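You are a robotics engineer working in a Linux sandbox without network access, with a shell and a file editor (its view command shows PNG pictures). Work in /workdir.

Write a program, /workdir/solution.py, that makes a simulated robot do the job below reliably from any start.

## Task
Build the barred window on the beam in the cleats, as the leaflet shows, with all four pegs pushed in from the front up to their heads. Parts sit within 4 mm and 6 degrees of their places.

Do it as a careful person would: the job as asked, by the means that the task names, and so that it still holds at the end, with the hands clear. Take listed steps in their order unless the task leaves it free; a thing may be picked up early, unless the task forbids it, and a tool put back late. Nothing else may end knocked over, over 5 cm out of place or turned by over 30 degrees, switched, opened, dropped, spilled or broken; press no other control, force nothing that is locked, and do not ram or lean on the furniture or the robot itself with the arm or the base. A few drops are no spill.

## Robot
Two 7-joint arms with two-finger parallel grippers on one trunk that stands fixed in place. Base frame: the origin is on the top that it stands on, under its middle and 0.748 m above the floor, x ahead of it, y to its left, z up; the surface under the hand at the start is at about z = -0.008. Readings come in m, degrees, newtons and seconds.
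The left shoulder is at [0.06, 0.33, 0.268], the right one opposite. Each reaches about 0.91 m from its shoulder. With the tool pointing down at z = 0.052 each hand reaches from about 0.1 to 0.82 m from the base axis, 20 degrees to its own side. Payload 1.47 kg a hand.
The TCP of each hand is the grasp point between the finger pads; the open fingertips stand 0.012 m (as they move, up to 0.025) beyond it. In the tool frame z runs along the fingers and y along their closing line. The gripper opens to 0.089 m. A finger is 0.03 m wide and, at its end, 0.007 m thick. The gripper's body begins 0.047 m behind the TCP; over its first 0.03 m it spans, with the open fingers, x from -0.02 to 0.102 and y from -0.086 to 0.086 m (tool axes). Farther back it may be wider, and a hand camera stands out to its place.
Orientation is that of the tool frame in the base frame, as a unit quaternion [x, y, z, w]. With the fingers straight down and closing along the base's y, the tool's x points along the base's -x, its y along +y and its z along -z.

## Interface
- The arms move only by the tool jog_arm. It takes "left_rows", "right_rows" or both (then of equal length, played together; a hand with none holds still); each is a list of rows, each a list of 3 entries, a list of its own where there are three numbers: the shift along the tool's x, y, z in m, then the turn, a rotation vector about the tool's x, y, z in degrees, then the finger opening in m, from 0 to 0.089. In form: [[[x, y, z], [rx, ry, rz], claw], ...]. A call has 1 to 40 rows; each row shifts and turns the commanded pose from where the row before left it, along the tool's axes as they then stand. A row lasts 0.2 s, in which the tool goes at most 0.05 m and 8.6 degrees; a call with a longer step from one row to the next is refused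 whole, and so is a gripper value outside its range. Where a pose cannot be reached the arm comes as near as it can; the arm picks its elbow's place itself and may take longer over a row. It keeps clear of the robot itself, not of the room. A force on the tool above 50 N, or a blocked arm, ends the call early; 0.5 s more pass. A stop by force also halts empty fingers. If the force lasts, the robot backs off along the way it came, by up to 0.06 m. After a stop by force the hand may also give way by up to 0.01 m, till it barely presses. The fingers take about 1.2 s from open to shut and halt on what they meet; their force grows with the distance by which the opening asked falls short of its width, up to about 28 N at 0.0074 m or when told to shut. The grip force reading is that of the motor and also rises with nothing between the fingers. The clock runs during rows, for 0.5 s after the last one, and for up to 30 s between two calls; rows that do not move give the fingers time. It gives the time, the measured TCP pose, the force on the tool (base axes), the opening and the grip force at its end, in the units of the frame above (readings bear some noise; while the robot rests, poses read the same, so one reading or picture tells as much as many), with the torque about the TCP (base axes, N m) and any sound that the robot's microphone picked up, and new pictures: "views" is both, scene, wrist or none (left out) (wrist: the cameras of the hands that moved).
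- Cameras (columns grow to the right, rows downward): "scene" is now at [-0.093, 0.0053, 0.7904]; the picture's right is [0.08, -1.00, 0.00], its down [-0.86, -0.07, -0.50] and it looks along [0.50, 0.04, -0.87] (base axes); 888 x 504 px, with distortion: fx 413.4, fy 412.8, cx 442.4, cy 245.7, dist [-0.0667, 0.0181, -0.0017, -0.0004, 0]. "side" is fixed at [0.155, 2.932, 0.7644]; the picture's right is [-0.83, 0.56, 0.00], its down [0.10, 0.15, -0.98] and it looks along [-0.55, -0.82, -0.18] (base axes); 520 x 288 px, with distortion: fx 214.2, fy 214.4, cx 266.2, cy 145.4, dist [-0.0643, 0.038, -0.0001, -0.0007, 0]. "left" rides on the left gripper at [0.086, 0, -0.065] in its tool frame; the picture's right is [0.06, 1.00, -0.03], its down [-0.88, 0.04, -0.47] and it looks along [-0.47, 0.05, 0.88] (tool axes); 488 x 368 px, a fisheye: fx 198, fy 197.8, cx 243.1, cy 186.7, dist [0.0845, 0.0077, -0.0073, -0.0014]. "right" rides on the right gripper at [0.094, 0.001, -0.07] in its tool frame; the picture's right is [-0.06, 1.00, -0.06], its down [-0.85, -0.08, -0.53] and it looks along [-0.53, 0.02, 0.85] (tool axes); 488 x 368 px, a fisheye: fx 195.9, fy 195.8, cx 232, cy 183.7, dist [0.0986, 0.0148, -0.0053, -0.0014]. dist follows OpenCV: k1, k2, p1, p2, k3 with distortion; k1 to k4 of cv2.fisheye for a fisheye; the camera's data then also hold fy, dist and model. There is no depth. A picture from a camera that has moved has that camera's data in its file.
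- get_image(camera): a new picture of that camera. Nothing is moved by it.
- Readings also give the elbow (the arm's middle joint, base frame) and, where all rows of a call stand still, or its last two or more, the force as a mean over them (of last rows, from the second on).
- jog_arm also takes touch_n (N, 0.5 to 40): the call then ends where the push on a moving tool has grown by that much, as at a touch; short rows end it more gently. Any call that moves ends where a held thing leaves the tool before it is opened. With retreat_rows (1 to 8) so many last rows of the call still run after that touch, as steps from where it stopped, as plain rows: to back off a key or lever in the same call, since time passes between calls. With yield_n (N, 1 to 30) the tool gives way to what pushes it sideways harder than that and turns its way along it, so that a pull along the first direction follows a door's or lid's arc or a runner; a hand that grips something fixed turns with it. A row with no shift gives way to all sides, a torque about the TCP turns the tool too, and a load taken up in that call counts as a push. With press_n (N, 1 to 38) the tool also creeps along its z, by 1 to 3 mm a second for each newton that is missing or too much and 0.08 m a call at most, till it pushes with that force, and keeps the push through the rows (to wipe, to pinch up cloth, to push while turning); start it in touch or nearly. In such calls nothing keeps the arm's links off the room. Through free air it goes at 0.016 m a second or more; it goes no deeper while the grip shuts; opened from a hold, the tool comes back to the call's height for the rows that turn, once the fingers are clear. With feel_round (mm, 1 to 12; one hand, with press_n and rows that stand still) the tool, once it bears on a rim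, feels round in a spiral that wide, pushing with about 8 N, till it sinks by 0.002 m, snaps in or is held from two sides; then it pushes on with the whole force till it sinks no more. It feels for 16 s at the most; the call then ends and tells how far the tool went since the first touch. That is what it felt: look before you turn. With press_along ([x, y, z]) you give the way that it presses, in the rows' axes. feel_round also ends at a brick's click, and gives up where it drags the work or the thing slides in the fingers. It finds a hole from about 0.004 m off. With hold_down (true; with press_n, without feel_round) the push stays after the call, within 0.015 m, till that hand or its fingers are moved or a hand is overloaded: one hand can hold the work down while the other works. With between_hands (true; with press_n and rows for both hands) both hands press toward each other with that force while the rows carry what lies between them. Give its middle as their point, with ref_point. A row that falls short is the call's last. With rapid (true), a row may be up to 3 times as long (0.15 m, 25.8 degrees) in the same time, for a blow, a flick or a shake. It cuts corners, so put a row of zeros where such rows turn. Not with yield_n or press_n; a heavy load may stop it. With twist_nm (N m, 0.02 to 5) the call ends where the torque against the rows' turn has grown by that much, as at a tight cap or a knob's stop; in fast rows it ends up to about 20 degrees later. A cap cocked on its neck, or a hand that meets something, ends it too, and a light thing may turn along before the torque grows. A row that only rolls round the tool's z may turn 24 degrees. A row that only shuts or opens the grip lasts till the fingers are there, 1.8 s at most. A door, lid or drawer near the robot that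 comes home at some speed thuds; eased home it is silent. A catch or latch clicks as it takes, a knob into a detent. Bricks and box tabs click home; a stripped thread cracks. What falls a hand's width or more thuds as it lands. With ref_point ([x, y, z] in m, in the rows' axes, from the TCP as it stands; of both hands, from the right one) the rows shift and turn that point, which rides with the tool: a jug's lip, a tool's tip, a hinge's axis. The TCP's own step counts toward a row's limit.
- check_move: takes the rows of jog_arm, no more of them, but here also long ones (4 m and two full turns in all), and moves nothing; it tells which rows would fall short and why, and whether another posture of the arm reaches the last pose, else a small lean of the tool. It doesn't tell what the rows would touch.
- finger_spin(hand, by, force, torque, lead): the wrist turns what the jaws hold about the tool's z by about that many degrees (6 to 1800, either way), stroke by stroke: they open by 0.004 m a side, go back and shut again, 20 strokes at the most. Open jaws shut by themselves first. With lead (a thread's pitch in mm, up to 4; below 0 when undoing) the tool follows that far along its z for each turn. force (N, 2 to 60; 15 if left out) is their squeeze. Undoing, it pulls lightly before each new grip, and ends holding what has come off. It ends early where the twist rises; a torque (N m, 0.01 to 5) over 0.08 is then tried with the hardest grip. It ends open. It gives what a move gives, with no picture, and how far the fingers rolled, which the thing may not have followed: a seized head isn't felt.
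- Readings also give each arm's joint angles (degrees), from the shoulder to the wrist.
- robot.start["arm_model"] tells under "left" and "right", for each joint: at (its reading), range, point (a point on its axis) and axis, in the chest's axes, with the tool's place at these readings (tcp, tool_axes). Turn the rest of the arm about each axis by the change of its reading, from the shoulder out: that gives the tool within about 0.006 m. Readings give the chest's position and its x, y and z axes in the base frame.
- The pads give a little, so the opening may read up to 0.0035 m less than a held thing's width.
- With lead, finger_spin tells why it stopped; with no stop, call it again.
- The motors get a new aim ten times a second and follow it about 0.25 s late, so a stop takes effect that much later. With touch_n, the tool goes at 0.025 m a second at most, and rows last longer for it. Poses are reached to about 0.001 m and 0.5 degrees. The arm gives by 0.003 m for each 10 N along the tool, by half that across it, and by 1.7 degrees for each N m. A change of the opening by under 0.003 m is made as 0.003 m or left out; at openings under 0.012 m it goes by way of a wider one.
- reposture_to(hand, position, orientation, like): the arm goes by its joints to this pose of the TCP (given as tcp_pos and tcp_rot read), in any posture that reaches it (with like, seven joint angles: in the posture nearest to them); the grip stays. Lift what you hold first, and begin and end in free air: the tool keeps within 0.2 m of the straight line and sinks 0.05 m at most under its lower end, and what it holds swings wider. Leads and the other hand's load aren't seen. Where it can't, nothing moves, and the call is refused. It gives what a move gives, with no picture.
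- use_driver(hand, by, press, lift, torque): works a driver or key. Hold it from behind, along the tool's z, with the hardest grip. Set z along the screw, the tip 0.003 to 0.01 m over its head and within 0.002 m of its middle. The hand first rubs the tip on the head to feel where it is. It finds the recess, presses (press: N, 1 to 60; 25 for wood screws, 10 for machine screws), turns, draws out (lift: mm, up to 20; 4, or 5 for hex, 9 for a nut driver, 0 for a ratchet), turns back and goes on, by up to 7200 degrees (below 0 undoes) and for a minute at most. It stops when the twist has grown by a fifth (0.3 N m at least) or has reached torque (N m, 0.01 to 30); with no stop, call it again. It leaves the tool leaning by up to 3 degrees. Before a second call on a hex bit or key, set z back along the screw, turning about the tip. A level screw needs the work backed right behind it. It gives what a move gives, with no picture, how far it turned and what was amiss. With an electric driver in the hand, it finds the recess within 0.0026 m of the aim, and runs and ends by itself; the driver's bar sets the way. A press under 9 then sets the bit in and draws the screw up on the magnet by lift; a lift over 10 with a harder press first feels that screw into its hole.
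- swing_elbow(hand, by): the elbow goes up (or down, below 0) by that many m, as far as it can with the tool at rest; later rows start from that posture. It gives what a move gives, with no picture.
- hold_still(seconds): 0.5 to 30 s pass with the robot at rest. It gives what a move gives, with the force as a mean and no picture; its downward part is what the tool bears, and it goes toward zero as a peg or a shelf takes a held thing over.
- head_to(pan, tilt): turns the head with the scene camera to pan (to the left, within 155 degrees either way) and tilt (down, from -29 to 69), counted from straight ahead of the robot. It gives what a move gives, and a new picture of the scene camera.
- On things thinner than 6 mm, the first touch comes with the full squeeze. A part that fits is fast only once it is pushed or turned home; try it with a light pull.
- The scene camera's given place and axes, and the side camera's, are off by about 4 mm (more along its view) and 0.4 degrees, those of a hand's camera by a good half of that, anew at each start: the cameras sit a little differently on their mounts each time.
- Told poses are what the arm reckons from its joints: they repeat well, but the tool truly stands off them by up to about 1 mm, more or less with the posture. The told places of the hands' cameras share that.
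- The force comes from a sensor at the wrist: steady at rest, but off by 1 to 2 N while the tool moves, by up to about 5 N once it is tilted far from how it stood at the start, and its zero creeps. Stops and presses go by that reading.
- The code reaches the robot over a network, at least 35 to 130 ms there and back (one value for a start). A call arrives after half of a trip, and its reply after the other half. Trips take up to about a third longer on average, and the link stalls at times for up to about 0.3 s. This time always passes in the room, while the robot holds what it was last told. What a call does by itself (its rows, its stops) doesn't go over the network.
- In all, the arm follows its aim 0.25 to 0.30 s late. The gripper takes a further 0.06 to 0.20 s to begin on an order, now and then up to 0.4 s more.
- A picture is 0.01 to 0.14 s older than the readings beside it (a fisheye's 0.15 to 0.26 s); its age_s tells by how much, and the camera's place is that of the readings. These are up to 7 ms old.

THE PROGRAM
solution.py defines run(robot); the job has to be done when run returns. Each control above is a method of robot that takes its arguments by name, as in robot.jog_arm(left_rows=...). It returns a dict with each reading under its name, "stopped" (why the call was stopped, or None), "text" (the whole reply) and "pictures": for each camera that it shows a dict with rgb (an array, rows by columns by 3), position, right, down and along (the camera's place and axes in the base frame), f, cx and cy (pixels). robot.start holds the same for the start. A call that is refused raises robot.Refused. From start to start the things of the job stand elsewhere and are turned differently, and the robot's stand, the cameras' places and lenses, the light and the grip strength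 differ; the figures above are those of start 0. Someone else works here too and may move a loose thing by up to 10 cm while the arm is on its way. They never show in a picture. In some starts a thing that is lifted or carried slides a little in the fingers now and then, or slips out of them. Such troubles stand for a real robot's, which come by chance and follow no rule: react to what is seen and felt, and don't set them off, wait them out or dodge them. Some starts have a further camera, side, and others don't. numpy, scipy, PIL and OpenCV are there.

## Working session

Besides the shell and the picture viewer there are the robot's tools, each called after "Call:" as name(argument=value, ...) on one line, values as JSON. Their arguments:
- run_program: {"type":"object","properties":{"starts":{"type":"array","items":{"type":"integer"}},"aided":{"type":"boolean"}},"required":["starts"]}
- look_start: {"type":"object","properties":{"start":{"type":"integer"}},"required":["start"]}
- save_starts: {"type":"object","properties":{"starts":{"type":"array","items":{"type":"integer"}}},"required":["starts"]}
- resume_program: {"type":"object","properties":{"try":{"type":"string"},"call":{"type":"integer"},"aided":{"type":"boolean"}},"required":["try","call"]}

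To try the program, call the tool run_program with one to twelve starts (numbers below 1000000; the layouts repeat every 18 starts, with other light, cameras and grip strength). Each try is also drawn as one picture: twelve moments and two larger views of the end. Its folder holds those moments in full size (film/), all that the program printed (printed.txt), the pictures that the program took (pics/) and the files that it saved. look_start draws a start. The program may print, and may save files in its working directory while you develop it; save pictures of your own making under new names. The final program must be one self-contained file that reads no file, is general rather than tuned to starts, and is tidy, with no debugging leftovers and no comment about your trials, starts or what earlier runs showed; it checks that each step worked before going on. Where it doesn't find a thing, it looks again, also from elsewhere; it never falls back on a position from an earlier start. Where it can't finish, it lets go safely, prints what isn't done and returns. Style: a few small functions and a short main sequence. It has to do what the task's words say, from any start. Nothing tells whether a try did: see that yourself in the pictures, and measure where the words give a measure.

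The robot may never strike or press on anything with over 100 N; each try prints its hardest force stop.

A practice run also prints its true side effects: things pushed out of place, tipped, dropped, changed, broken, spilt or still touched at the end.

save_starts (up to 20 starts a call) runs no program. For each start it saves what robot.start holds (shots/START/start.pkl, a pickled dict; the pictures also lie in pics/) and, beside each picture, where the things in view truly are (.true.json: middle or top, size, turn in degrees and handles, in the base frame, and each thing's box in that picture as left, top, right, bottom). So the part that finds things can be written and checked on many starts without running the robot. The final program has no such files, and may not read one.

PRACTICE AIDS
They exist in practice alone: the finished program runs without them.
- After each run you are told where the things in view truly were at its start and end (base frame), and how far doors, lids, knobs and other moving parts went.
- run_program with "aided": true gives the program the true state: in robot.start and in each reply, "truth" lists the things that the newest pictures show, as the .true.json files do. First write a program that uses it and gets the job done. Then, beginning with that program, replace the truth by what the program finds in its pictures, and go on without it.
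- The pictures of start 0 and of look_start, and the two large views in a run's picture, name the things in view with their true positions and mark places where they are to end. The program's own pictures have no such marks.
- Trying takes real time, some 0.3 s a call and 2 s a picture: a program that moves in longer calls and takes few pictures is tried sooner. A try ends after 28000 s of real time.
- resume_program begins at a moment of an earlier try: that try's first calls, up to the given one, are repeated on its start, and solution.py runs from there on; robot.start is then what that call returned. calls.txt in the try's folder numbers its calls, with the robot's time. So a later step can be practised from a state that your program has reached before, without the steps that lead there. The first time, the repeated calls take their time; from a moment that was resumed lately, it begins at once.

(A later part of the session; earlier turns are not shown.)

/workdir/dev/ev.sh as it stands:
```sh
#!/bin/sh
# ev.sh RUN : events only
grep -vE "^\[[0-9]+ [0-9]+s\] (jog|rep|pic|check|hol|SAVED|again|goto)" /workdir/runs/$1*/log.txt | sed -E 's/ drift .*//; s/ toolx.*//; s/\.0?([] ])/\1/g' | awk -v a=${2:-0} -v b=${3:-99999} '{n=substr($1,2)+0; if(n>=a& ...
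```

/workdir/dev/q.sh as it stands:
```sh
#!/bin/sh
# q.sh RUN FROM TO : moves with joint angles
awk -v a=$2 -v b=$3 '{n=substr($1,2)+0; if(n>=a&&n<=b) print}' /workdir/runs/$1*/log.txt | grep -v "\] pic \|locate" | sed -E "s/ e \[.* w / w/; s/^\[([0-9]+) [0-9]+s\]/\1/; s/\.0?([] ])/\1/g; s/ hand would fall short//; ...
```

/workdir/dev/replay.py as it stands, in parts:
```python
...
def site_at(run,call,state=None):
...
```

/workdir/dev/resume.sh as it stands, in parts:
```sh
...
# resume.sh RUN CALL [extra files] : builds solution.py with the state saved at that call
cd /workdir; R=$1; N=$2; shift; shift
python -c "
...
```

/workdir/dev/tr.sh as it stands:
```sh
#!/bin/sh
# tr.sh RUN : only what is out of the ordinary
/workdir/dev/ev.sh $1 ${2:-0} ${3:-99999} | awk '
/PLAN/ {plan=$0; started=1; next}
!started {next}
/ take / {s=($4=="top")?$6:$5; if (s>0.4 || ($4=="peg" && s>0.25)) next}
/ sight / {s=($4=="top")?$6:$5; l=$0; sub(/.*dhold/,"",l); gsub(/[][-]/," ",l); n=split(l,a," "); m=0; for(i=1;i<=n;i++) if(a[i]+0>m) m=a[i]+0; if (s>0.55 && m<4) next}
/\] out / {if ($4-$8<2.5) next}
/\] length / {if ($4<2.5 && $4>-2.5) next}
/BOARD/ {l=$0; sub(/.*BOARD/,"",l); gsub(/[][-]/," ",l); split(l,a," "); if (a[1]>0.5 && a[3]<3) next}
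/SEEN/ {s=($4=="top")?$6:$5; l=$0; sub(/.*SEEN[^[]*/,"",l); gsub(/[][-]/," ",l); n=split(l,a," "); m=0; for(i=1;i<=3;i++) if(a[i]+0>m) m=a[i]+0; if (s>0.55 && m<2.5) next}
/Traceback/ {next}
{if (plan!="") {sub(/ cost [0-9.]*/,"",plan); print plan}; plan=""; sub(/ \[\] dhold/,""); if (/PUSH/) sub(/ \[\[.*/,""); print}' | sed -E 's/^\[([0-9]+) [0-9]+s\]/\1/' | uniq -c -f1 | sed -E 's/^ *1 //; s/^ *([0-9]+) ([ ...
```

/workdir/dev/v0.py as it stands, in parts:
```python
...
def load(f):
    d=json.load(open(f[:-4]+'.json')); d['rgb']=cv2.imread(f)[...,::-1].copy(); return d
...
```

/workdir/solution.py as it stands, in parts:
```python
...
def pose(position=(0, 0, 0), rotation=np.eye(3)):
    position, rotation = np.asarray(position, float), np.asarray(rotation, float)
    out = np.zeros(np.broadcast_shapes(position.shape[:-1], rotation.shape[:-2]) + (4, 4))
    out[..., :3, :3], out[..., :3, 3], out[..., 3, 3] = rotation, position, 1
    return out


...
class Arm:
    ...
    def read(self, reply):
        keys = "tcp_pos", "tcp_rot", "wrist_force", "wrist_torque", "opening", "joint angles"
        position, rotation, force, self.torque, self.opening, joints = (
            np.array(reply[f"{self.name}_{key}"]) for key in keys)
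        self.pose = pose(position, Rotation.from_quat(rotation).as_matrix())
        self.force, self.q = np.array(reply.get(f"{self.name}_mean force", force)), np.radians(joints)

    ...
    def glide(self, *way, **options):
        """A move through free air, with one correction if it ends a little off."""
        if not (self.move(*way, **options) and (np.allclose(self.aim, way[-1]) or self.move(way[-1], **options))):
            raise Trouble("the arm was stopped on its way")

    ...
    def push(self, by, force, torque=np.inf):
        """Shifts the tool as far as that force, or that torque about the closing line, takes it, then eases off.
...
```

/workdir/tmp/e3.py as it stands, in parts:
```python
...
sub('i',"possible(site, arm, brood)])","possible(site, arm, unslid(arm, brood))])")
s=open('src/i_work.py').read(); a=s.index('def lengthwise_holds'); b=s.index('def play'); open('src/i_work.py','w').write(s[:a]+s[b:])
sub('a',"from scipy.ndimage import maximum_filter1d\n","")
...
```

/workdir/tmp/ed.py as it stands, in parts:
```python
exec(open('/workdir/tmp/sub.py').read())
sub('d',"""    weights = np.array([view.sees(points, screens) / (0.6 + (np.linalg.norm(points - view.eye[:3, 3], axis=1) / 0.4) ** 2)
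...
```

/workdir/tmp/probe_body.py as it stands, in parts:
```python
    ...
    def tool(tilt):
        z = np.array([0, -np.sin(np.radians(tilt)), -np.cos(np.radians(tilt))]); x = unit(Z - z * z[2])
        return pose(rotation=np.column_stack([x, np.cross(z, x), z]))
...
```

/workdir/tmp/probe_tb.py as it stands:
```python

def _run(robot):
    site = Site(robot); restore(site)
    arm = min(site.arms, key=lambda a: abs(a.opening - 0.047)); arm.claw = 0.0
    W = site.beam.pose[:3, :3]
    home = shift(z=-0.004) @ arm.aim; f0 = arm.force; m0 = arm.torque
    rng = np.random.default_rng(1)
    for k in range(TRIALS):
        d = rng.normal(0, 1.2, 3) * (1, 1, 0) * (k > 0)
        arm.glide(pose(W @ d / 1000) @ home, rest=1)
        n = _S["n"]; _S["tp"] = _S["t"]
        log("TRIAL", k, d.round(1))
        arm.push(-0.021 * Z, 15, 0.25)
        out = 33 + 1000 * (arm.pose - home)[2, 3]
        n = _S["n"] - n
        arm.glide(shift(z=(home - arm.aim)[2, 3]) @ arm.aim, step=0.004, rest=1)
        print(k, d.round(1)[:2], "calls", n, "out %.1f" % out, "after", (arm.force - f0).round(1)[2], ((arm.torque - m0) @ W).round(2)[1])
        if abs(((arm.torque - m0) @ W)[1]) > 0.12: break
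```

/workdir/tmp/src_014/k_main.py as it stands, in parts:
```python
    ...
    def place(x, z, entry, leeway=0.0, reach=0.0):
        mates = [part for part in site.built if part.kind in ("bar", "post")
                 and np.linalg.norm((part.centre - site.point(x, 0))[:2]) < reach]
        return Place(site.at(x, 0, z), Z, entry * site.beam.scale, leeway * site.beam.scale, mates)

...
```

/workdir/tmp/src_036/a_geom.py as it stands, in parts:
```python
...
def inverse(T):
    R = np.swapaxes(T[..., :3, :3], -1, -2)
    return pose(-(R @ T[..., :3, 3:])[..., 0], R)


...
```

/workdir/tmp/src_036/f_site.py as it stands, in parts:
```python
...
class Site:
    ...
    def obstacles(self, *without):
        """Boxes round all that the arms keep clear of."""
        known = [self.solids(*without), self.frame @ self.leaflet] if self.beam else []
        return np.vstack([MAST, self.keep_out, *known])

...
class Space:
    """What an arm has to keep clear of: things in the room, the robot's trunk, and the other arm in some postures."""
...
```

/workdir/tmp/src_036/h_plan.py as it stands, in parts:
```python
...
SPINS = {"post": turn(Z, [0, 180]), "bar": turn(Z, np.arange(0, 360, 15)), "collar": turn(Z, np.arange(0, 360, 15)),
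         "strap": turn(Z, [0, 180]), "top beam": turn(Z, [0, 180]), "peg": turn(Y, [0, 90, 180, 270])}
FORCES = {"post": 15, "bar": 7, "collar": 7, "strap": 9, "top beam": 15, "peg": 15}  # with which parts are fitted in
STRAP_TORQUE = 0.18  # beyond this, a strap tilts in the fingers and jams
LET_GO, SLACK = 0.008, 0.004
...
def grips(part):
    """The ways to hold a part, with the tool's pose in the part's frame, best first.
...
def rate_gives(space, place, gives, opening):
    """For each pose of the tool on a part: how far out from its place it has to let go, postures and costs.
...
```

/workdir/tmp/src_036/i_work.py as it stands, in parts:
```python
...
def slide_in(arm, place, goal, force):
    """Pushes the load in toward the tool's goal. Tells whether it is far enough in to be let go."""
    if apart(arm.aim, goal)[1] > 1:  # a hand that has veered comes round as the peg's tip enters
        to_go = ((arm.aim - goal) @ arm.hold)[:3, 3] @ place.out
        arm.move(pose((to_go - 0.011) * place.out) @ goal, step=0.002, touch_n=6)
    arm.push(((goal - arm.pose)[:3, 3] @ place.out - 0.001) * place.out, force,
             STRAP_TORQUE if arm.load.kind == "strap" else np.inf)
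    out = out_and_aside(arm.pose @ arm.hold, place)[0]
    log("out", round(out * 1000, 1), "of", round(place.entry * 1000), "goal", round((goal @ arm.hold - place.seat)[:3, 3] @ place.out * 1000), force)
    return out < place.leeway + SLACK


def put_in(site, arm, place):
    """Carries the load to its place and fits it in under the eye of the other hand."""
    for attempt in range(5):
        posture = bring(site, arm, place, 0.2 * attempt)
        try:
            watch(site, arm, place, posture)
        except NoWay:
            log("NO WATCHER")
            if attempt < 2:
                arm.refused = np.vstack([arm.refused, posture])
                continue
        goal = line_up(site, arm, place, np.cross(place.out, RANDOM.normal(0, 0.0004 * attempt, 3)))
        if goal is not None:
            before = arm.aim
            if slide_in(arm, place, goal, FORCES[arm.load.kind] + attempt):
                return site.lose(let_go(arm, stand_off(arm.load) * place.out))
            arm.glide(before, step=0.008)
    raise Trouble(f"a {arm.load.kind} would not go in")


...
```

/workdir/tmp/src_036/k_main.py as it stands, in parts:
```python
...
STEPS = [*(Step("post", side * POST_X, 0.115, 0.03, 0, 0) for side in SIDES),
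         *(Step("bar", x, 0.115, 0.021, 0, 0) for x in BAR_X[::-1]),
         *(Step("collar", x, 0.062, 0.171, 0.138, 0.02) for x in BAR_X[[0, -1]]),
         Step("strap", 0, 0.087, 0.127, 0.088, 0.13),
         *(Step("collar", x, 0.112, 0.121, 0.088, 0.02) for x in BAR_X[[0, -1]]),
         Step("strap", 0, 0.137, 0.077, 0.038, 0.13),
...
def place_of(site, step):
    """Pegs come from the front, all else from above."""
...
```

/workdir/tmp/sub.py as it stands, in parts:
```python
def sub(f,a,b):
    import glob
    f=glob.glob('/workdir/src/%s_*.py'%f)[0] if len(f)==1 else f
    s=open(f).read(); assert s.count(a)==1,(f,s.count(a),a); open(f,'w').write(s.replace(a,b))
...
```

Call:
resume_program(try="036_start109", call=848, aided=true)

```text
start 109: the program ran to its end; ended at 1386 s after 146 calls; force stops 0; side effects: win head is still touched; picture: runs/039_start109/film.png
truly, at the start (base frame, m): teak window post middle [0.471, -0.131, 0.022], turned -158.0 degrees; teak window post middle [0.347, -0.284, 0.013], turned -72.0 degrees; grey window bar middle [0.209, 0.535, 0.1], turned 138.0 degrees; grey window bar middle [0.271, 0.536, 0.1], turned 149.0 degrees; grey window bar middle [0.334, 0.537, 0.1], turned -171.0 degrees; grey window bar middle [0.21, 0.468, 0.1], turned 156.0 degrees; grey window bar middle [0.272, 0.469, 0.1], turned -47.0 degrees; grey window bar middle [0.335, 0.47, 0.1], turned 96.0 degrees; black bar collar middle [0.198, -0.049, 0.025], turned 160.0 degrees; black bar collar middle [0.082, -0.033, 0.017], turned 142.0 degrees; black tie strap middle [0.435, 0.317, 0.021], turned 87.0 degrees; black bar collar middle [0.179, -0.242, 0.025], turned 72.0 degrees; black bar collar middle [0.265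, -0.187, 0.025], turned 132.0 degrees; black tie strap middle [0.441, 0.024, 0.021], turned -90.0 degrees; teak top beam middle [0.375, 0.17, 0.023], turned 86.0 degrees; bamboo peg middle [0.202, 0.255, 0.012], turned -102.0 degrees
truly, at the end (base frame, m): teak window post middle [0.28, 0.007, 0.115], turned -89.0 degrees; teak window post middle [0.275, 0.324, 0.115], turned 91.0 degrees; grey window bar middle [0.275, 0.269, 0.114], turned 130.0 degrees; grey window bar middle [0.277, 0.186, 0.114], turned 57.0 degrees; grey window bar middle [0.276, 0.228, 0.114], turned -169.0 degrees; grey window bar middle [0.277, 0.145, 0.114], turned 160.0 degrees; grey window bar middle [0.279, 0.062, 0.114], turned -93.0 degrees; grey window bar middle [0.278, 0.104, 0.114], turned 97.0 degrees; black bar collar middle [0.275, 0.269, 0.064], turned 100.0 degrees; black bar collar middle [0.278, 0.062, 0.112], turned -72.0 degrees; black tie strap middle [0.277, 0.165, 0.136], turned 91.0 degrees; black bar collar middle [0.275, 0.269, 0.112], turned 160.0 degrees; black bar collar middle [0.279, 0.062, 0.064], turned 122.0 degrees; black tie strap middle [0.277, 0.165, 0.088], turned -89.0 degrees; teak top beam middle [0.276, 0.165, 0.237], turned 91.0 degrees; teak bottom beam middle [0.277, 0.166, 0.023], turned -89.0 degrees
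0 [0. 0.] calls 13 out 11.6 after 0.0 -0.02
1 [-1.6  1.1] calls 11 out 11.9 after -0.3 0.03
2 [-0.6  0.7] calls 10 out 11.5 after 0.0 0.05
3 [0.4 0. ] calls 2 out 12.6 after 0.0 0.02
4 [-0.9 -0.2] calls 6 out 12.4 after 0.0 0.05
5 [0.7 0. ] calls 2 out 12.1 after 0.0 0.07
6 [-0.9 -0.3] calls 7 out 12.6 after -0.2 0.04
7 [-0.3  1.6] calls 11 out 12.8 after -0.2 0.09
8 [-3.3 -2.3] calls 23 out 12.1 after -0.4 0.07
9 [-0.5  0.3] calls 2 out 12.5 after -0.2 0.05
10 [ 2.5 -1.3] calls 11 out 10.7 after 0.1 0.07
11 [2.5 0.8] calls 13 out 10.6 after -0.3 0.07
12 [-0.6 -2. ] calls 2 out 11.1 after 0.0 0.03
13 [ 0.1 -1.5] calls 2 out 11.8 after 0.1 0.07
built 14 calls 962 robot 1386s real 432s cpu 1s
```

```bash
cd /workdir && cat tmp/sub.py && python - <<'EOF'
import os
os.chdir('/workdir')
exec(open('/workdir/tmp/sub.py').read())
sub('src/h_plan.py','STRAP_TORQUE = 0.18  # beyond this, a strap tilts in the fingers and jams','TORQUES = {"strap": 0.18, "top beam": 0.25}  # beyond these, long parts tilt in the fingers and jam')
sub('src/i_work.py','''    arm.push(((goal - arm.pose)[:3, 3] @ place.out - 0.001) * place.out, force,
             STRAP_TORQUE if arm.load.kind == "strap" else np.inf)''','''    arm.push(((goal - arm.pose)[:3, 3] @ place.out - 0.001) * place.out, force, TORQUES.get(arm.load.kind, np.inf))''')
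sub('src/i_work.py','''            arm.glide(before, step=0.008)
''','''            given_way = np.cross(place.out, np.cross((arm.aim - goal)[:3, 3], place.out))
            arm.glide(pose(given_way) @ before, step=0.005)  # straight back, so that no mate is pulled along
''')
EOF
dev/resume.sh 036_start116 750; (echo TRIALS=14; sed 's/default_rng(1)/default_rng(2)/; s/normal(0, 1.2/normal(0, 1.6/' tmp/probe_tb.py) >> solution.py
```

```text
def sub(f,a,b):
    import glob
    f=glob.glob('/workdir/src/%s_*.py'%f)[0] if len(f)==1 else f
    s=open(f).read(); assert s.count(a)==1,(f,s.count(a),a); open(f,'w').write(s.replace(a,b))
def redef(f,name,new):
    import glob,re
    f=glob.glob('/workdir/src/%s_*.py'%f)[0]; s=open(f).read()
    m=re.search(r'^( *)def %s\(.*?(?=\n+(?:\1|)(?! )\S|\n*\Z)'%name,s,re.S|re.M); assert m,name
    open(f,'w').write(s[:m.start()]+new.strip('\n')+s[m.end():])
2085 solution.py
```

Call:
resume_program(try="036_start116", call=782, aided=true)

```text
start 116: the program ran to its end; ended at 1421 s after 178 calls; force stops 0; side effects: win head is still touched; picture: runs/040_start116/film.png
truly, at the start (base frame, m): teak window post middle [0.373, -0.156, 0.062], turned 99.0 degrees; teak window post middle [0.354, -0.213, 0.111], turned 18.0 degrees; grey window bar middle [0.279, 0.592, 0.107], turned 37.0 degrees; grey window bar middle [0.343, 0.591, 0.107], turned -171.0 degrees; grey window bar middle [0.407, 0.589, 0.107], turned 10.0 degrees; grey window bar middle [0.277, 0.523, 0.107], turned 69.0 degrees; grey window bar middle [0.341, 0.522, 0.107], turned -157.0 degrees; grey window bar middle [0.405, 0.52, 0.107], turned 67.0 degrees; black bar collar middle [0.227, -0.001, 0.03], turned 89.0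 degrees; black tie strap middle [0.503, 0.357, 0.025], turned -82.0 degrees; black bar collar middle [0.244, -0.127, 0.03], turned -129.0 degrees; black bar collar middle [0.21, -0.197, 0.03], turned -80.0 degrees; black tie strap middle [0.495, 0.056, 0.025], turned 95.0 degrees; teak top beam middle [0.431, 0.216, 0.028], turned 88.0 degrees; bamboo peg middle [0.254, 0.307, 0.016], turned -72.0 degrees; bamboo peg middle [0.26, 0.248, 0.016], turned -65.0 degrees
truly, at the end (base frame, m): teak window post middle [0.338, 0.375, 0.121], turned -92.0 degrees; teak window post middle [0.329, 0.05, 0.121], turned 88.0 degrees; grey window bar middle [0.336, 0.319, 0.12], turned -52.0 degrees; grey window bar middle [0.334, 0.234, 0.12], turned 101.0 degrees; grey window bar middle [0.335, 0.276, 0.12], turned -6.0 degrees; grey window bar middle [0.332, 0.149, 0.12], turned 71.0 degrees; grey window bar middle [0.331, 0.107, 0.12], turned 164.0 degrees; grey window bar middle [0.333, 0.191, 0.12], turned 68.0 degrees; black bar collar middle [0.335, 0.318, 0.118], turned -58.0 degrees; black bar collar middle [0.336, 0.319, 0.069], turned 146.0 degrees; black tie strap middle [0.334, 0.212, 0.143], turned -91.0 degrees; black bar collar middle [0.331, 0.107, 0.069], turned -76.0 degrees; black bar collar middle [0.33, 0.107, 0.118], turned -43.0 degrees; black tie strap middle [0.334, 0.212, 0.094], turned 89.0 degrees; teak top beam middle [0.331, 0.211, 0.249], turned 89.0 degrees; bamboo peg middle [0.254, 0.308, 0.016], turned -72.0 degrees
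0 [ 0. -0.] calls 12 out 12.3 after -0.4 -0.03
1 [-3.9  2.9] calls 40 out 24.2 after -0.3 0.01
2 [-0.5  1.2] calls 2 out 11.8 after -1.7 -0.12
3 [-0.9  1.6] calls 11 out 12.4 after -1.4 -0.12
4 [-0.5 -1.3] calls 21 out 11.1 after -0.3 -0.07
5 [-0.2  0.9] calls 2 out 10.6 after -0.3 -0.08
6 [ 0.2 -1.4] calls 13 out 11.2 after -0.2 -0.03
7 [0.3 0.5] calls 2 out 11.3 after -0.7 -0.02
8 [-1.6  1.3] calls 13 out 11.0 after -0.6 -0.04
9 [-2.6 -2.8] calls 20 out 12.4 after -0.6 -0.01
10 [1.3 0.2] calls 5 out 12.9 after -0.8 -0.02
11 [1.2 0.3] calls 2 out 12.9 after -0.9 0.04
12 [-0.3  1.4] calls 2 out 14.5 after -0.7 -0.02
13 [-0.7  0.4] calls 2 out 13.2 after -0.3 -0.02
built 14 calls 928 robot 1421s real 620s cpu 1s
```

```bash
cd /workdir && grep SAVED runs/036_start112/log.txt | tail -3; dev/tr.sh 036_start112 780 9999 | grep -v locate | cut -c1-230 | head -70
```

```text
[729 1134s] SAVED 14
[786 1199s] SAVED 15
[1094 1557s] SAVED 16
809 PLAN peg left from [-.451 -.037 -.003] to [-.154 -.031 .022] tilts 52 52
882 SEEN peg .73 [.4 -18.8 .2] [-.3 -.5 .5]
882 PUSH right 1.6
999 SEEN peg .48 [-1.2 -15.9 -1.8] [2.5 -1.1 -.3]
999 PUSH right 1.5
1026 NOWAY right [82 40 -1 107 -99 45 103] [.03 .03]
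1026 PUSH left 1.8
1113 PLAN peg right from [.536 .189 -.002] to [.154 -.031 .022] tilts 52 52
1121 NOWAY right [42 -7 1 171 131 40 -164] [.03 .03]
1121 TROUBLE the peg can't be brought to its place as it is held
1266 PLAN peg left from [-.052 -.087 .006] to [-.464 -.004 -.001] tilts 13 12
1272 NOWAY left [112 -17 -56 166 126 -18 -131] [.03 .03]
1272 TROUBLE there is no free way
1291 PLAN peg left from [-.499 -.04 -.002] to [.154 -.031 .022] tilts 52 52
1305 NOWAY left [90 47 -19 88 -7 94 155] [.03 .014]
1316 TROUBLE the arm was stopped on its way
1353 PLAN peg left from [-.492 -.02 -.002] to [.154 -.031 .022] tilts 50 52
2x 1370 TROUBLE the arm was stopped on its way
```

```bash
cd /workdir && cat dev/q.sh | tail -2 | cut -c1-100; awk '{n=substr($1,2)+0; if(n>=1113&&n<=1135) print}' runs/036_start112/log.txt | sed -E 's/ e \[[^]]*\] \[[^]]*\]//; s/ M \[[^]]*\]//' | cut -c1-330; python - <<'EOF'
import pickle,numpy as np
d=pickle.load(open('/workdir/runs/036_start112/state_1094.pkl','rb'))
print(np.array(d['beam'][0][1]).round(3), d['beam'][0][2])
W=np.linalg.inv(np.array(d['beam'][0][1]))
for k,p,s in d['loose']: print(k,(W@np.array(p))[:3].round(3).tolist())
EOF
```

```text
# q.sh RUN FROM TO : moves with joint angles
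awk -v a=$2 -v b=$3 '{n=substr($1,2)+0; if(n>=a&&n<=b) print}' /workdir/runs/$1*/log.txt | grep -v "
[1113 1602s] jog right 7 p [539.1 190.7 69.6] t0 F [1.5 0.6 0.1] w 22.8 q [-20 0 2 146 0 34 48]
[1113 1602s] PLAN peg right cost 6.0 from [0.536 0.189 -0.002] to [0.154 -0.031 0.022] tilts 52 52 toolx [-0.6 -0. 0.8] [13. 44. -19. 100. -11. 85. 155.] [42. -7. 1. 171. 131. 40. -164.]
[1113 1602s] goto left 0.0 0.0 198 340
[1114 1612s] jog right 1 p [539.1 190.7 69.4] t0 F [1.4 0.5 -0.1] w 28.1 q [-20 0 2 146 0 34 48]
[1116 1617s] jog right 20 p [524.5 206.2 53.6] t52 F [1.8 0.7 0.1] w 28.1 q [1 38 -5 99 -19 90 160]
[1117 1617s] pic right
[1117 1617s] pic
[1117 1617s] take peg 0.39 [0.4 0.3 -0.3] 0.1
[1118 1618s] jog right 1 p [524.5 206.1 53.7] t52 F [1.8 0.8 0.] w 28.1 q [1 38 -5 100 -19 90 160]
[1119 1620s] jog right 9 {'touch_n': 6} p [523.8 206.3 20.5] t52 F [1.9 0.9 0.] w 28.1 q [1 42 -5 99 -19 87 161]
[1120 1621s] jog right 1 p [523.8 206.3 20.5] t52 F [2. 0.8 0.4] w 15.1 q [1 42 -5 99 -19 87 161]
[1121 1622s] jog right 3 p [523.7 206.1 53.7] t52 F [1.9 1. -0.2] w 15.1 q [2 38 -5 100 -19 90 160]
[1121 1622s] NOWAY right [42. -7. 1. 171. 131. 40. -164.] [0.03 0.03]
[1121 1622s] TROUBLE the peg can't be brought to its place as it is held
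[1122 1629s] jog right 1 p [523.6 206.6 53.7] t52 F [1.9 0.8 0.2] w 15.1 q [2 38 -5 99 -19 90 160]
[1124 1632s] jog right 10 p [517.9 157.3 497.1] t52 F [1.9 0.6 0.] w 15.1 q [8 21 -9 54 -35 150 131]
[1125 1635s] rep right 0 p [106.6 29.8 497.7] t30 F [1.8 0.7 -0.1] w 15.1 q [30 9 5 63 29 121 70]
[1127 1639s] jog right 13 p [-22.5 106.3 65.3] t30 F [1.7 0.7 -0.3] w 15.1 q [38 41 4 87 26 68 51]
[1128 1644s] jog right 22 {'touch_n': 4} p [-22. 106. 31.5] t30 F [1.6 0.6 0.] w 14.9 q [38 44 4 88 26 65 50] stopped in row 19 (right hand): TOUCH
[1129 1645s] jog right 1 p [-22. 106. 31.5] t30 F [1.7 0.6 -0.1] w 22.8 q [38 44 4 88 26 65 50]
[1130 1647s] jog right 7 p [-20. 112.5 76.1] t30 F [1.9 0.6 0.] w 22.8 q [38 40 4 86 26 70 51]
[1130 1647s] goto right 0.0 0.0 98 140
[1132 1650s] jog right 6 p [-21. 112.5 327.] t30 F [1.9 0.7 0.] w 22.8 q [36 34 6 56 24 103 66]
[1133 1652s] rep right 0 p [557.2 223.6 364.7] t0 F [1.6 0.5 0.1] w 22.8 q [-18 -11 -2 106 0 85 0]
[1135 1654s] jog right 3 p [556.1 223.7 365.5] t0 F [1.7 0.6 0.2] w 22.8 q [-18 -11 -2 105 0 85 0]
[1135 1654s] goto left 0.0 0.2 1656 850
[[-0.143  0.99  -0.     0.313]
 [-0.99  -0.143 -0.     0.11 ]
 [-0.     0.     1.     0.002]
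 [ 0.     0.     0.     1.   ]] 0.9362284893507168
peg [[0.651, 0.759, -0.008, -0.052], [-0.759, 0.651, -0.012, -0.087], [-0.004, 0.014, 1.0, 0.006]]
peg [[-0.164, -0.985, -0.044, 0.036], [0.985, -0.161, -0.067, -0.077], [0.059, -0.054, 0.997, 0.007]]
peg [[0.995, -0.1, -0.019, 0.08], [0.099, 0.994, -0.039, -0.092], [0.023, 0.037, 0.999, 0.006]]
```

View /workdir/runs/036_start112/film.png

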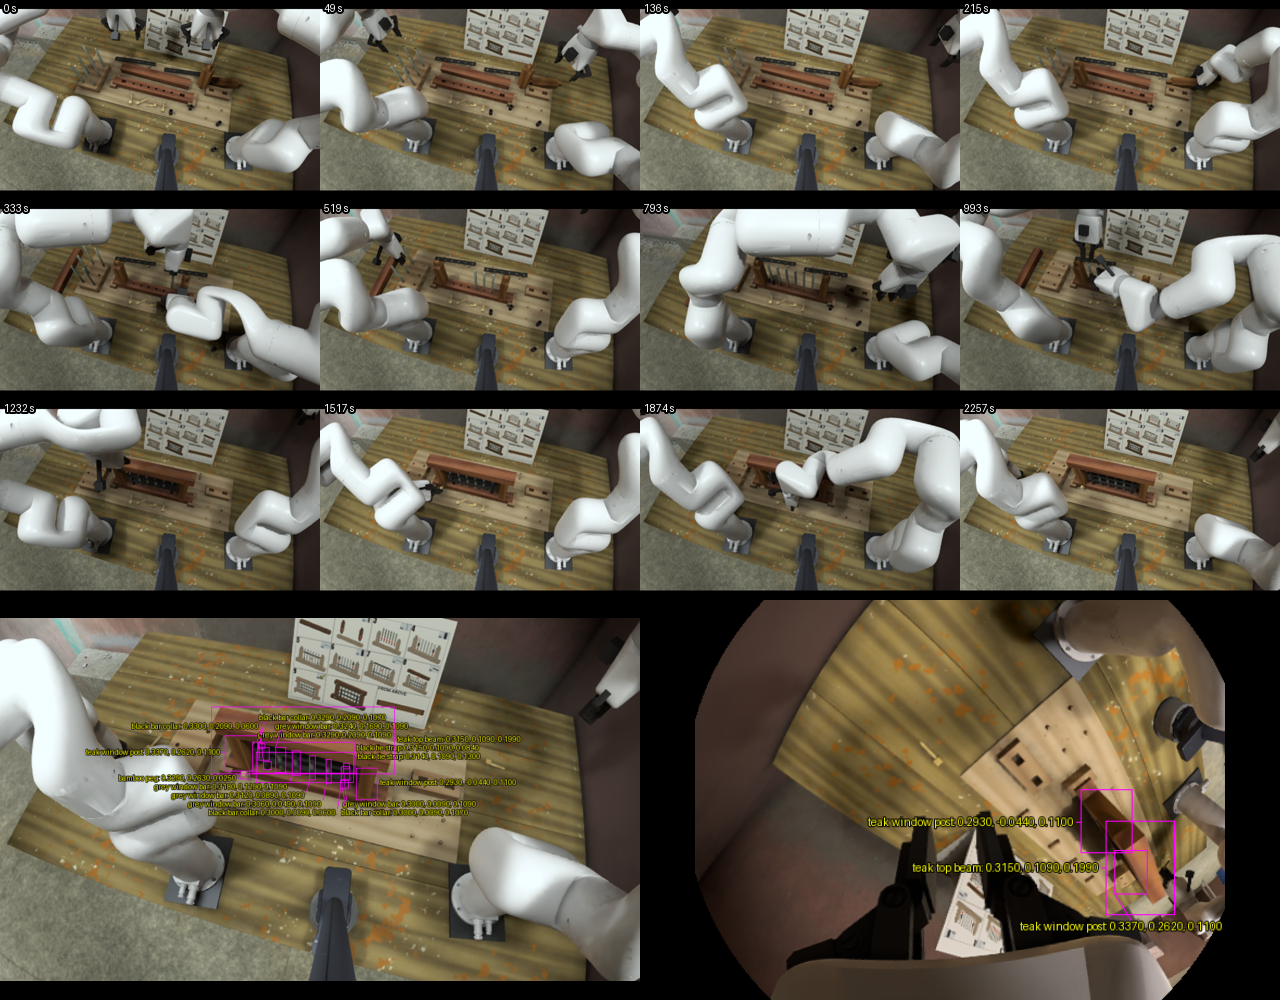

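```bash
cd /workdir && for r in 028_start58 029_start76; do echo $r; grep "PLAN peg\|SAVED 1[5-9]\|TROUBLE" runs/$r/log.txt | cut -c1-220 | tail -12; python - <<EOF
import pickle,glob,numpy as np
d=pickle.load(open(sorted(glob.glob('/workdir/runs/$r/state_*.pkl'))[0],'rb'))
print(np.array(d['beam'][0][1])[:2].round(3).tolist(), d['beam'][0][2])
EOF
done; grep "PLAN peg" runs/036_start112/log.txt | cut -c1-220
```

```text
028_start58
[847 1465s] SAVED 15
[847 1465s] PLAN peg left cost 6.4 from [0.079 -0.092 0.007] to [-0.155 -0.031 0.022] tilts 52 52 toolx [0.6 -0. 0.8] [41. -3. -2. 171. 119. 46. -169.] [-27. 3. 1. 158. 46. 64. -163.]
[869 1513s] TROUBLE the peg can't be brought to its place as it is held
[873 1531s] TROUBLE the arm was stopped on its way
[980 1700s] PLAN peg left cost 10.7 from [-0.089 -0.094 0.007] to [-0.155 -0.031 0.022] tilts 51 52 toolx [0.6 -0. 0.8] [73. -86. -101. 161. 120. -44. 129.] [62. 72. -86. 153. 77. 124. 171.]
[992 1759s] TROUBLE the arm was stopped on its way
[1017 1812s] PLAN peg left cost 11.3 from [0.036 -0.077 0.007] to [-0.155 -0.031 0.022] tilts 54 52 toolx [0.6 -0. 0.8] [90. 4. 1. 164. -83. 54. 171.] [62. 72. -86. 153. 77. 124. 171.]
[1038 1867s] TROUBLE the peg can't be brought to its place as it is held
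[1076 1942s] PLAN peg right cost 10.8 from [-0.052 -0.087 0.006] to [0.139 0.12 0.007] tilts 12 12 toolx [0.1 1. -0.2] [76. 34. -1. 101. -10. 54. -42.] [34. 21. 1. 123. 13. 44. 39.]
[1100 2001s] PLAN peg left cost 9.9 from [0.138 0.119 0.006] to [-0.155 -0.031 0.022] tilts 52 52 toolx [0.6 -0. 0.8] [66. 59. -4. 68. -29. 95. 146.] [-27. 3. 1. 158. 46. 64. -163.]
[1125 2071s] TROUBLE the peg can't be brought to its place as it is held
[1160 2135s] PLAN peg left cost 10.5 from [-0.494 -0.049 -0.001] to [-0.155 -0.031 0.022] tilts 53 52 toolx [0.6 -0. 0.8] [-75. 20. 2. 140. 68. 57. -151.] [-27. 3. 1. 158. 46. 64. -163.]
[[-0.142, 0.99, -0.0, 0.313], [-0.99, -0.142, -0.0, 0.11]] 0.9370833082698842
029_start76
[751 1374s] TROUBLE there is no free way
[752 1405s] TROUBLE there is no free way
[934 1724s] SAVED 15
[934 1724s] PLAN peg left cost 6.1 from [0.036 -0.077 0.007] to [-0.155 -0.031 0.022] tilts 53 52 toolx [0.6 -0. 0.8] [90. 4. 1. 164. -82. 54. 170.] [-27. 4. 1. 158. 46. 64. -163.]
[1044 1889s] SAVED 16
[1044 1889s] PLAN peg left cost 7.9 from [0.08 -0.092 0.006] to [-0.523 -0.115 -0.001] tilts 1 0 toolx [0.9 0.3 -0.] [63. -3. -0. 160. -2. 22. -117.] [-55. 7. -0. 148. 0. 24. -135.]
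[1068 1941s] PLAN peg left cost 6.3 from [-0.523 -0.115 -0.] to [0.155 -0.031 0.022] tilts 52 52 toolx [-0.6 0. 0.8] [-25. 42. -17. 102. -14. 83. 155.] [91. 47. -19. 88. -7. 94. 155.]
[1171 2103s] SAVED 17
[1171 2103s] PLAN peg right cost 2.4 from [-0.089 -0.094 0.007] to [-0.155 -0.031 0.193] tilts 20 20 toolx [-0. 0.9 0.3] [82. 31. -4. 112. -31. 35. 99.] [78. 33. -2. 76. -20. 71. 91.]
[1288 2282s] SAVED 18
[1288 2282s] PLAN peg right cost 2.2 from [-0.052 -0.087 0.007] to [0.155 -0.031 0.193] tilts 12 12 toolx [-0. -1. -0.2] [76. 34. -1. 103. -10. 51. -40.] [63. -27. 1. 145. -13. 58. -101.]
[1395 2410s] SAVED 19
[[-0.143, 0.99, -0.0, 0.313], [-0.99, -0.143, 0.0, 0.109]] 0.9370748382979723
[786 1199s] PLAN peg left cost 6.9 from [-0.09 -0.094 0.006] to [-0.451 -0.037 -0.001] tilts 14 12 toolx [0.1 -1. -0.2] [71. -5. -3. 166. 138. -20. 110.] [-39. 2. 1. 158. 35. 13. 107.]
[809 1258s] PLAN peg left cost 4.3 from [-0.451 -0.037 -0.003] to [-0.154 -0.031 0.022] tilts 52 52 toolx [0.6 -0. 0.8] [-73. 38. 18. 109. 16. 79. -155.] [-27. 3. 1. 158. 46. 64. -163.]
[1094 1557s] PLAN peg right cost 7.9 from [0.08 -0.092 0.006] to [0.535 0.188 -0.001] tilts 2 0 toolx [0.8 0.5 0.] [70. 9. -0. 143. -5. 29. -104.] [-18. 8. -0. 147. 0. 25. 47.]
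[1113 1602s] PLAN peg right cost 6.0 from [0.536 0.189 -0.002] to [0.154 -0.031 0.022] tilts 52 52 toolx [-0.6 -0. 0.8] [13. 44. -19. 100. -11. 85. 155.] [42. -7. 1. 171. 131. 40. -164.]
[1246 1842s] PLAN peg right cost 9.0 from [0.036 -0.077 0.007] to [0.47 0.194 -0.001] tilts 5 0 toolx [1. -0.1 0.] [70. 16. -1. 133. -7. 33. -16.] [-7. 8. -0. 147. 0. 25. 94.]
[1266 1899s] PLAN peg left cost 11.1 from [-0.052 -0.087 0.006] to [-0.464 -0.004 -0.001] tilts 13 12 toolx [-1. 0.1 0.2] [112. -17. -56. 166. 126. -18. -131.] [-34. 7. -3. 152. -32. 14. 73.]
[1272 1917s] PLAN peg left cost 11.5 from [-0.052 -0.087 0.006] to [-0.499 -0.04 -0.001] tilts 13 12 toolx [-0.3 0.9 -0.2] [106. -13. -54. 163. 141. -15. 30.] [-40. 17. -1. 132. -8. 42. -23.]
[1291 1965s] PLAN peg left cost 7.0 from [-0.499 -0.04 -0.002] to [0.154 -0.031 0.022] tilts 52 52 toolx [-0.6 -0. 0.8] [-73. 40. 12. 104. 23. 80. -154.] [91. 47. -19. 88. -7. 94. 155.]
[1353 2089s] PLAN peg left cost 8.7 from [-0.492 -0.02 -0.002] to [0.154 -0.031 0.022] tilts 50 52 toolx [-0.6 -0. 0.8] [-77. 32. 14. 119. 37. 66. -155.] [37. 65. 59. 84. -52. 117. -172.]
[1405 2208s] PLAN peg left cost 11.9 from [-0.027 0.088 0.007] to [-0.492 -0.107 -0.001] tilts 6 0 toolx [0.7 -0.7 0.] [32. 11. -0. 140. -9. 32. -72.] [-46. 5. -6. 152. 1. 23. 165.]
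```

```bash
cd /workdir && awk '{n=substr($1,2)+0; if(n>=1299&&n<=1318 || n>=1362&&n<=1372) print}' runs/036_start112/log.txt | sed -E 's/ M \[[^]]*\]//' | cut -c1-400; cat tmp/p3.py | head -40
```

```text
[1299 1998s] jog left 21 p [-653.8 103.2 594.8] t84 e [-135.8 150.5 541.] [48.9 67.7 60.3] F [-4.4 2.5 5.] w 28.1 q [9 -13 -41 106 68 0 -157]
[1300 2002s] jog left 21 p [-518.5 -47.1 53.7] t52 e [-0.5 0.1 -0.1] [-0.1 -0.1 -0.2] F [-3. 2.2 2.] w 28.1 q [-33 43 -36 102 45 98 -169]
[1301 2002s] pic left
[1301 2002s] pic
[1301 2002s] take peg 0.26 [2.5 1.4 -0.1] 0.6
[1302 2003s] jog left 1 p [-519.7 -44.4 53.6] t52 e [0.1 0.4 -0.] [-0.1 -0.1 -0.1] F [-3.3 1.9 1.9] w 28.1 q [-33 43 -36 101 45 98 -169]
[1303 2006s] jog left 9 {'touch_n': 6} p [-519.5 -44.6 20.4] t52 e [0.3 0.2 -0.2] [-0.1 -0.1 -0.1] F [-3.3 2. 2.4] w 28.1 q [-35 47 -34 100 47 95 -171]
[1304 2007s] jog left 1 p [-519.6 -44.6 20.3] t52 e [0.2 0.2 -0.3] [-0.1 -0.1 -0.1] F [-3.2 2.3 2.1] w 14.9 q [-35 47 -34 100 47 95 -171]
[1305 2008s] jog left 3 p [-519.8 -44.8 53.6] t52 e [0. -0. -0.] [-0.1 -0.1 -0.] F [-2.9 2.1 2.] w 14.9 q [-33 44 -36 101 45 98 -169]
[1305 2008s] goto right 0.0 1.5 91 122
[1305 2008s] NOWAY left [90. 47. -19. 88. -7. 94. 155.] [0.03 0.014]
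[1305 2008s] goto right 0.4 0.2 90 120
[1307 2015s] jog right 1 p [247. 12.1 365.9] t0 e [-0.2 -0.2 0.4] [-0.1 -0.1 0.1] F [1. 0.5 0.9] w 22.8 q [37 -34 2 124 1 90 118]
[1308 2017s] rep right 0 p [409.9 227.9 365.5] t0 e [-1. -0.2 -0.] [0.2 0.1 0.] F [1.1 0.5 0.9] w 22.8 q [0 -11 0 106 0 85 120]
[1310 2019s] jog right 3 p [411.1 228.3 365.4] t0 e [0.1 0.2 -0.1] [0.2 0.1 0.] F [1.1 0.4 0.9] w 22.8 q [0 -11 0 106 0 85 120]
[1312 2022s] jog left 10 p [-478.6 -73.5 497.8] t52 e [0.3 0. 0.1] [-0.2 0. -0.1] F [-3.4 1.7 1.7] w 14.9 q [-41 19 -42 60 50 149 -132]
[1312 2022s] rep REFUSED it found no way there; nothing moved
[1313 2022s] check left ["left hand would fall short: row 7 (row 7: the arm would meet the robot's body; short by 0.053 m and 17.0 degrees; another posture of the arm reaches the last pose)"]
[1315 2028s] jog left 21 p [-26.7 -5.7 458.1] t61 e [-201.5 79.2 412.9] [-4.9 8.4 56.7] F [1. -0.8 4.1] w 14.9 q [1 41 70 54 0 162 -136]
[1316 2033s] jog left 20 p [152.1 -107.3 184.5] t52 e [-22.7 -22.5 139.3] [0.8 0.1 0.1] F [-0.3 0.1 4.2] w 14.9 q [27 72 91 89 -50 140 -151] stopped in row 17 (left hand): the arm was blocked (forearm on something outside); the commanded pose is now the measured one ['the left forearm leant on something, up to 44 N', 'hardest press of base, trunk or arm so far: 40 N']
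[1316 2033s] TROUBLE the arm was stopped on its way
[1317 2034s] jog left 1 p [152. -107.2 184.6] t52 e [-0.1 0.1 0.1] [-0.1 0.1 -0.] F [-0.4 0.2 4.1] w 14.9 q [27 72 91 89 -50 140 -151] ['hardest press of base, trunk or arm so far: 40 N']
[1317 2034s] goto right 0.5 0.3 78 90
[1362 2130s] jog left 1 p [-506.9 -32.9 21.3] t50 e [0.5 0.1 -0.4] [-0.1 0.2 0.2] F [-3.4 2.5 2.5] w 15.1 q [-68 31 4 119 42 69 -158] ['hardest press of base, trunk or arm so far: 40 N']
[1363 2131s] jog left 3 p [-506.6 -33.8 54.5] t51 e [0.7 -0.8 -0.2] [0. -0.3 -0.3] F [-3.5 2.6 1.7] w 15.1 q [-68 27 3 119 40 73 -155] ['hardest press of base, trunk or arm so far: 40 N']
[1363 2131s] goto right 0.5 0.2 88 117
[1365 2134s] jog left 10 p [-506.9 -33.5 497.7] t50 e [0.5 -0.4 0.] [-0.1 -0.3 -0.3] F [-3.7 2.6 1.6] w 15.1 q [-69 9 -1 72 47 126 -116] ['hardest press of base, trunk or arm so far: 40 N']
[1365 2134s] rep REFUSED it found no way there; nothing moved
[1366 2134s] check left ["left hand would fall short: row 6 (row 6: the arm would meet the robot's body; short by 0.031 m and 11.0 degrees; another posture of the arm reaches the last pose)"]
[1367 2134s] check left ["left hand would fall short: row 8 (row 8: the arm would meet the robot's body; short by 0.034 m and 10.0 degrees; another posture of the arm reaches the last pose)"]
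[1369 2140s] jog left 22 p [-25.9 -35.8 474.5] t50 e [-200.5 49.1 429.4] [3.9 0.1 63.5] F [0.9 -1.1 4.] w 15.1 q [-5 20 59 65 1 152 -152] ['hardest press of base, trunk or arm so far: 40 N']
[1370 2145s] jog left 22 p [139.5 -105.7 182.] t53 e [-35.1 -20.9 136.9] [0.5 0.5 0.1] F [-0.7 -0.3 4.1] w 14.9 q [25 73 92 92 -50 140 -150] stopped in row 19 (left hand): the arm was blocked (forearm on something outside); the commanded pose is now the measured one ['the left forearm leant on something, up to 27 N', 'hardest press of base, trunk or arm so far: 40 N']
[1370 2145s] TROUBLE the arm was stopped on its way
[1371 2146s] jog left 1 p [139.5 -105.8 182.1] t53 e [0. -0.1 0.1] [0. 0. 0.] F [-0.5 0. 4.] w 14.9 q [25 73 92 92 -50 140 -150] ['hardest press of base, trunk or arm so far: 40 N']
[1371 2146s] goto right 0.2 0.3 82 105
# repeats one step of one layout with several seeds
__name__='x'
exec(open('/workdir/tmp/fake.py').read()); exec(open('/workdir/tmp/why.py').read())
_tr=travel
def travel(site,arm,goal,posture,*a):
    try: _tr(site,arm,goal,posture,*a)
    except NoWay:
        if arm.load:
            if os.environ.get('W'): why(site,arm,goal,posture)
            raise TimeoutError
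        raise
for l,k in eval(sys.argv[1]):
  for seed in range(int(sys.argv[2])):
    RANDOM=np.random.default_rng(seed); site=start_site(l,15); EV.clear()
    for step in STEPS[15:k]:
        site.loose.remove(RANDOM.choice([p for p in site.loose if p.kind=='peg'])); site.built.append(Part('peg',place_of(site,step).seat,site.beam.scale))
    try: persist(site,build_in,STEPS[k])
    except TimeoutError: EV.append('ABORT')
    print(l,k,seed,re.sub(r'[ xr]{6,}',lambda m:'~%d '%m[0].count('x'),' '.join(EV).replace(' x','x').replace('NOWAY left','NL').replace('NOWAY right','NR')),flush=True)
```

```bash
cd /workdir && cat dev/replay.py | head -30; cat > tmp/g4.py <<'EOF'
exec(open('/workdir/dev/replay.py').read())
site=site_at(sys.argv[1],int(sys.argv[2]))
step=STEPS[int(sys.argv[3])]; place=place_of(site,step); part=[p for p in site.loose if p.kind=='peg'][0]
W=inverse(site.beam.pose)
if len(sys.argv)>4: site.loose=[part]
seen=set()
for g in grips(part):
    key=g.tool.round(5).tobytes()
    if key in seen: continue
    seen.add(key)
    for arm in site.arms:
        space=Space(site,arm,site.obstacles(part)); gives=SPINS['peg']@g.tool
        outs,q,c=rate_gives(space,place,gives,g.width)
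        for i in range(4):
            T=W@place.seat@gives[i]
            if outs[i]<0.05: print(arm.name[0],'pen %.2f'%g.penalty,'z',T[:3,2].round(2),'x',T[:3,0].round(1),'out %.0f'%(outs[i]*1000),'leeway %.0f'%(place.leeway*1000),c[i].round(1),np.degrees(q[i,c[i].argmin()]).round())
EOF
OMP_NUM_THREADS=1 python tmp/g4.py 036_start112 1094 16 | head -50
```

```text
# site_at(run, call): rebuilds the Site of a run at a call (state file + joint readings from the log)
exec(open('/workdir/dev/lib.py').read())
import re
def site_at(run,call,state=None):
    d=glob.glob('/workdir/runs/%s*'%run)[0]; s=int(d.split('start')[1])
    fs=[f for f in sorted(glob.glob(d+'/state_*.pkl')) if int(f[-8:-4])<=call]
    st=pickle.load(open(state or fs[-1],'rb'))
    start=pickle.load(open('/workdir/shots/%d/start.pkl'%(s if os.path.exists('/workdir/shots/%d'%s) else s%18),'rb')); start['arm_model']=st['model']
    site=Site(types.SimpleNamespace(start=start)); mk=lambda l:[Part(k,np.array(p),s) for k,p,s in l]
    site.beam,site.loose,site.built,site.keep_out=mk(st['beam'])[0],mk(st['loose']),mk(st['built']),NO_BOXES; site.leaflet=np.array(st['leaflet'])
    for a,e,m in zip(site.arms,st['err'],st['mount']):
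        a.camera_error,a.mount=np.array(e),np.array(m)
        for l in open(d+'/log.txt'):
            m=re.match(r'\[(\d+) \d+s\] (?:jog|rep) %s .* w ([\d.]+) q \[([^\]]*)\]'%a.name,l)
            if m and int(m[1])<=call: a.opening=float(m[2])/1000; a.q=np.radians(list(map(float,m[3].split())))
        a.pose=a.aim=a.chain.forward(a.q[None])[0][0]
    return site
l pen 1.35 z [-0.62 -0.   -0.79] x [-0.8 -0.   0.6] out 33 leeway 31 [inf inf] [0. 0. 0. 0. 0. 0. 0.]
r pen 1.35 z [-0.62 -0.   -0.79] x [-0.8 -0.   0.6] out 33 leeway 31 [inf inf] [0. 0. 0. 0. 0. 0. 0.]
l pen 1.35 z [-0.79 -0.   -0.62] x [-0.6 -0.   0.8] out 21 leeway 31 [5.  3.9] [ 91.  47. -19.  88.  -7.  94. 155.]
l pen 1.35 z [ 0.62  0.   -0.79] x [-0.8 -0.  -0.6] out 48 leeway 31 [inf inf] [0. 0. 0. 0. 0. 0. 0.]
r pen 1.35 z [-0.79 -0.   -0.62] x [-0.6 -0.   0.8] out 21 leeway 31 [3.1 inf] [  43.   -7.    1.  171.  131.   40. -165.]
r pen 1.35 z [ 0.62  0.   -0.79] x [-0.8 -0.  -0.6] out 48 leeway 31 [inf inf] [0. 0. 0. 0. 0. 0. 0.]
l pen 1.35 z [ 0.62  0.   -0.79] x [ 0.8 -0.   0.6] out 48 leeway 31 [inf inf] [0. 0. 0. 0. 0. 0. 0.]
r pen 1.35 z [ 0.62  0.   -0.79] x [ 0.8 -0.   0.6] out 48 leeway 31 [inf inf] [0. 0. 0. 0. 0. 0. 0.]
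l pen 1.35 z [ 0.79 -0.   -0.62] x [ 0.6 -0.   0.8] out 48 leeway 31 [inf inf] [0. 0. 0. 0. 0. 0. 0.]
l pen 1.35 z [-0.62 -0.   -0.79] x [ 0.8 -0.  -0.6] out 33 leeway 31 [inf inf] [0. 0. 0. 0. 0. 0. 0.]
r pen 1.35 z [ 0.79 -0.   -0.62] x [ 0.6 -0.   0.8] out 48 leeway 31 [inf inf] [0. 0. 0. 0. 0. 0. 0.]
r pen 1.35 z [-0.62 -0.   -0.79] x [ 0.8 -0.  -0.6] out 33 leeway 31 [inf inf] [0. 0. 0. 0. 0. 0. 0.]
l pen 2.17 z [-0.91 -0.   -0.42] x [-0.4 -0.   0.9] out 48 leeway 31 [inf inf] [0. 0. 0. 0. 0. 0. 0.]
r pen 2.17 z [-0.91 -0.   -0.42] x [-0.4 -0.   0.9] out 48 leeway 31 [inf inf] [0. 0. 0. 0. 0. 0. 0.]
```

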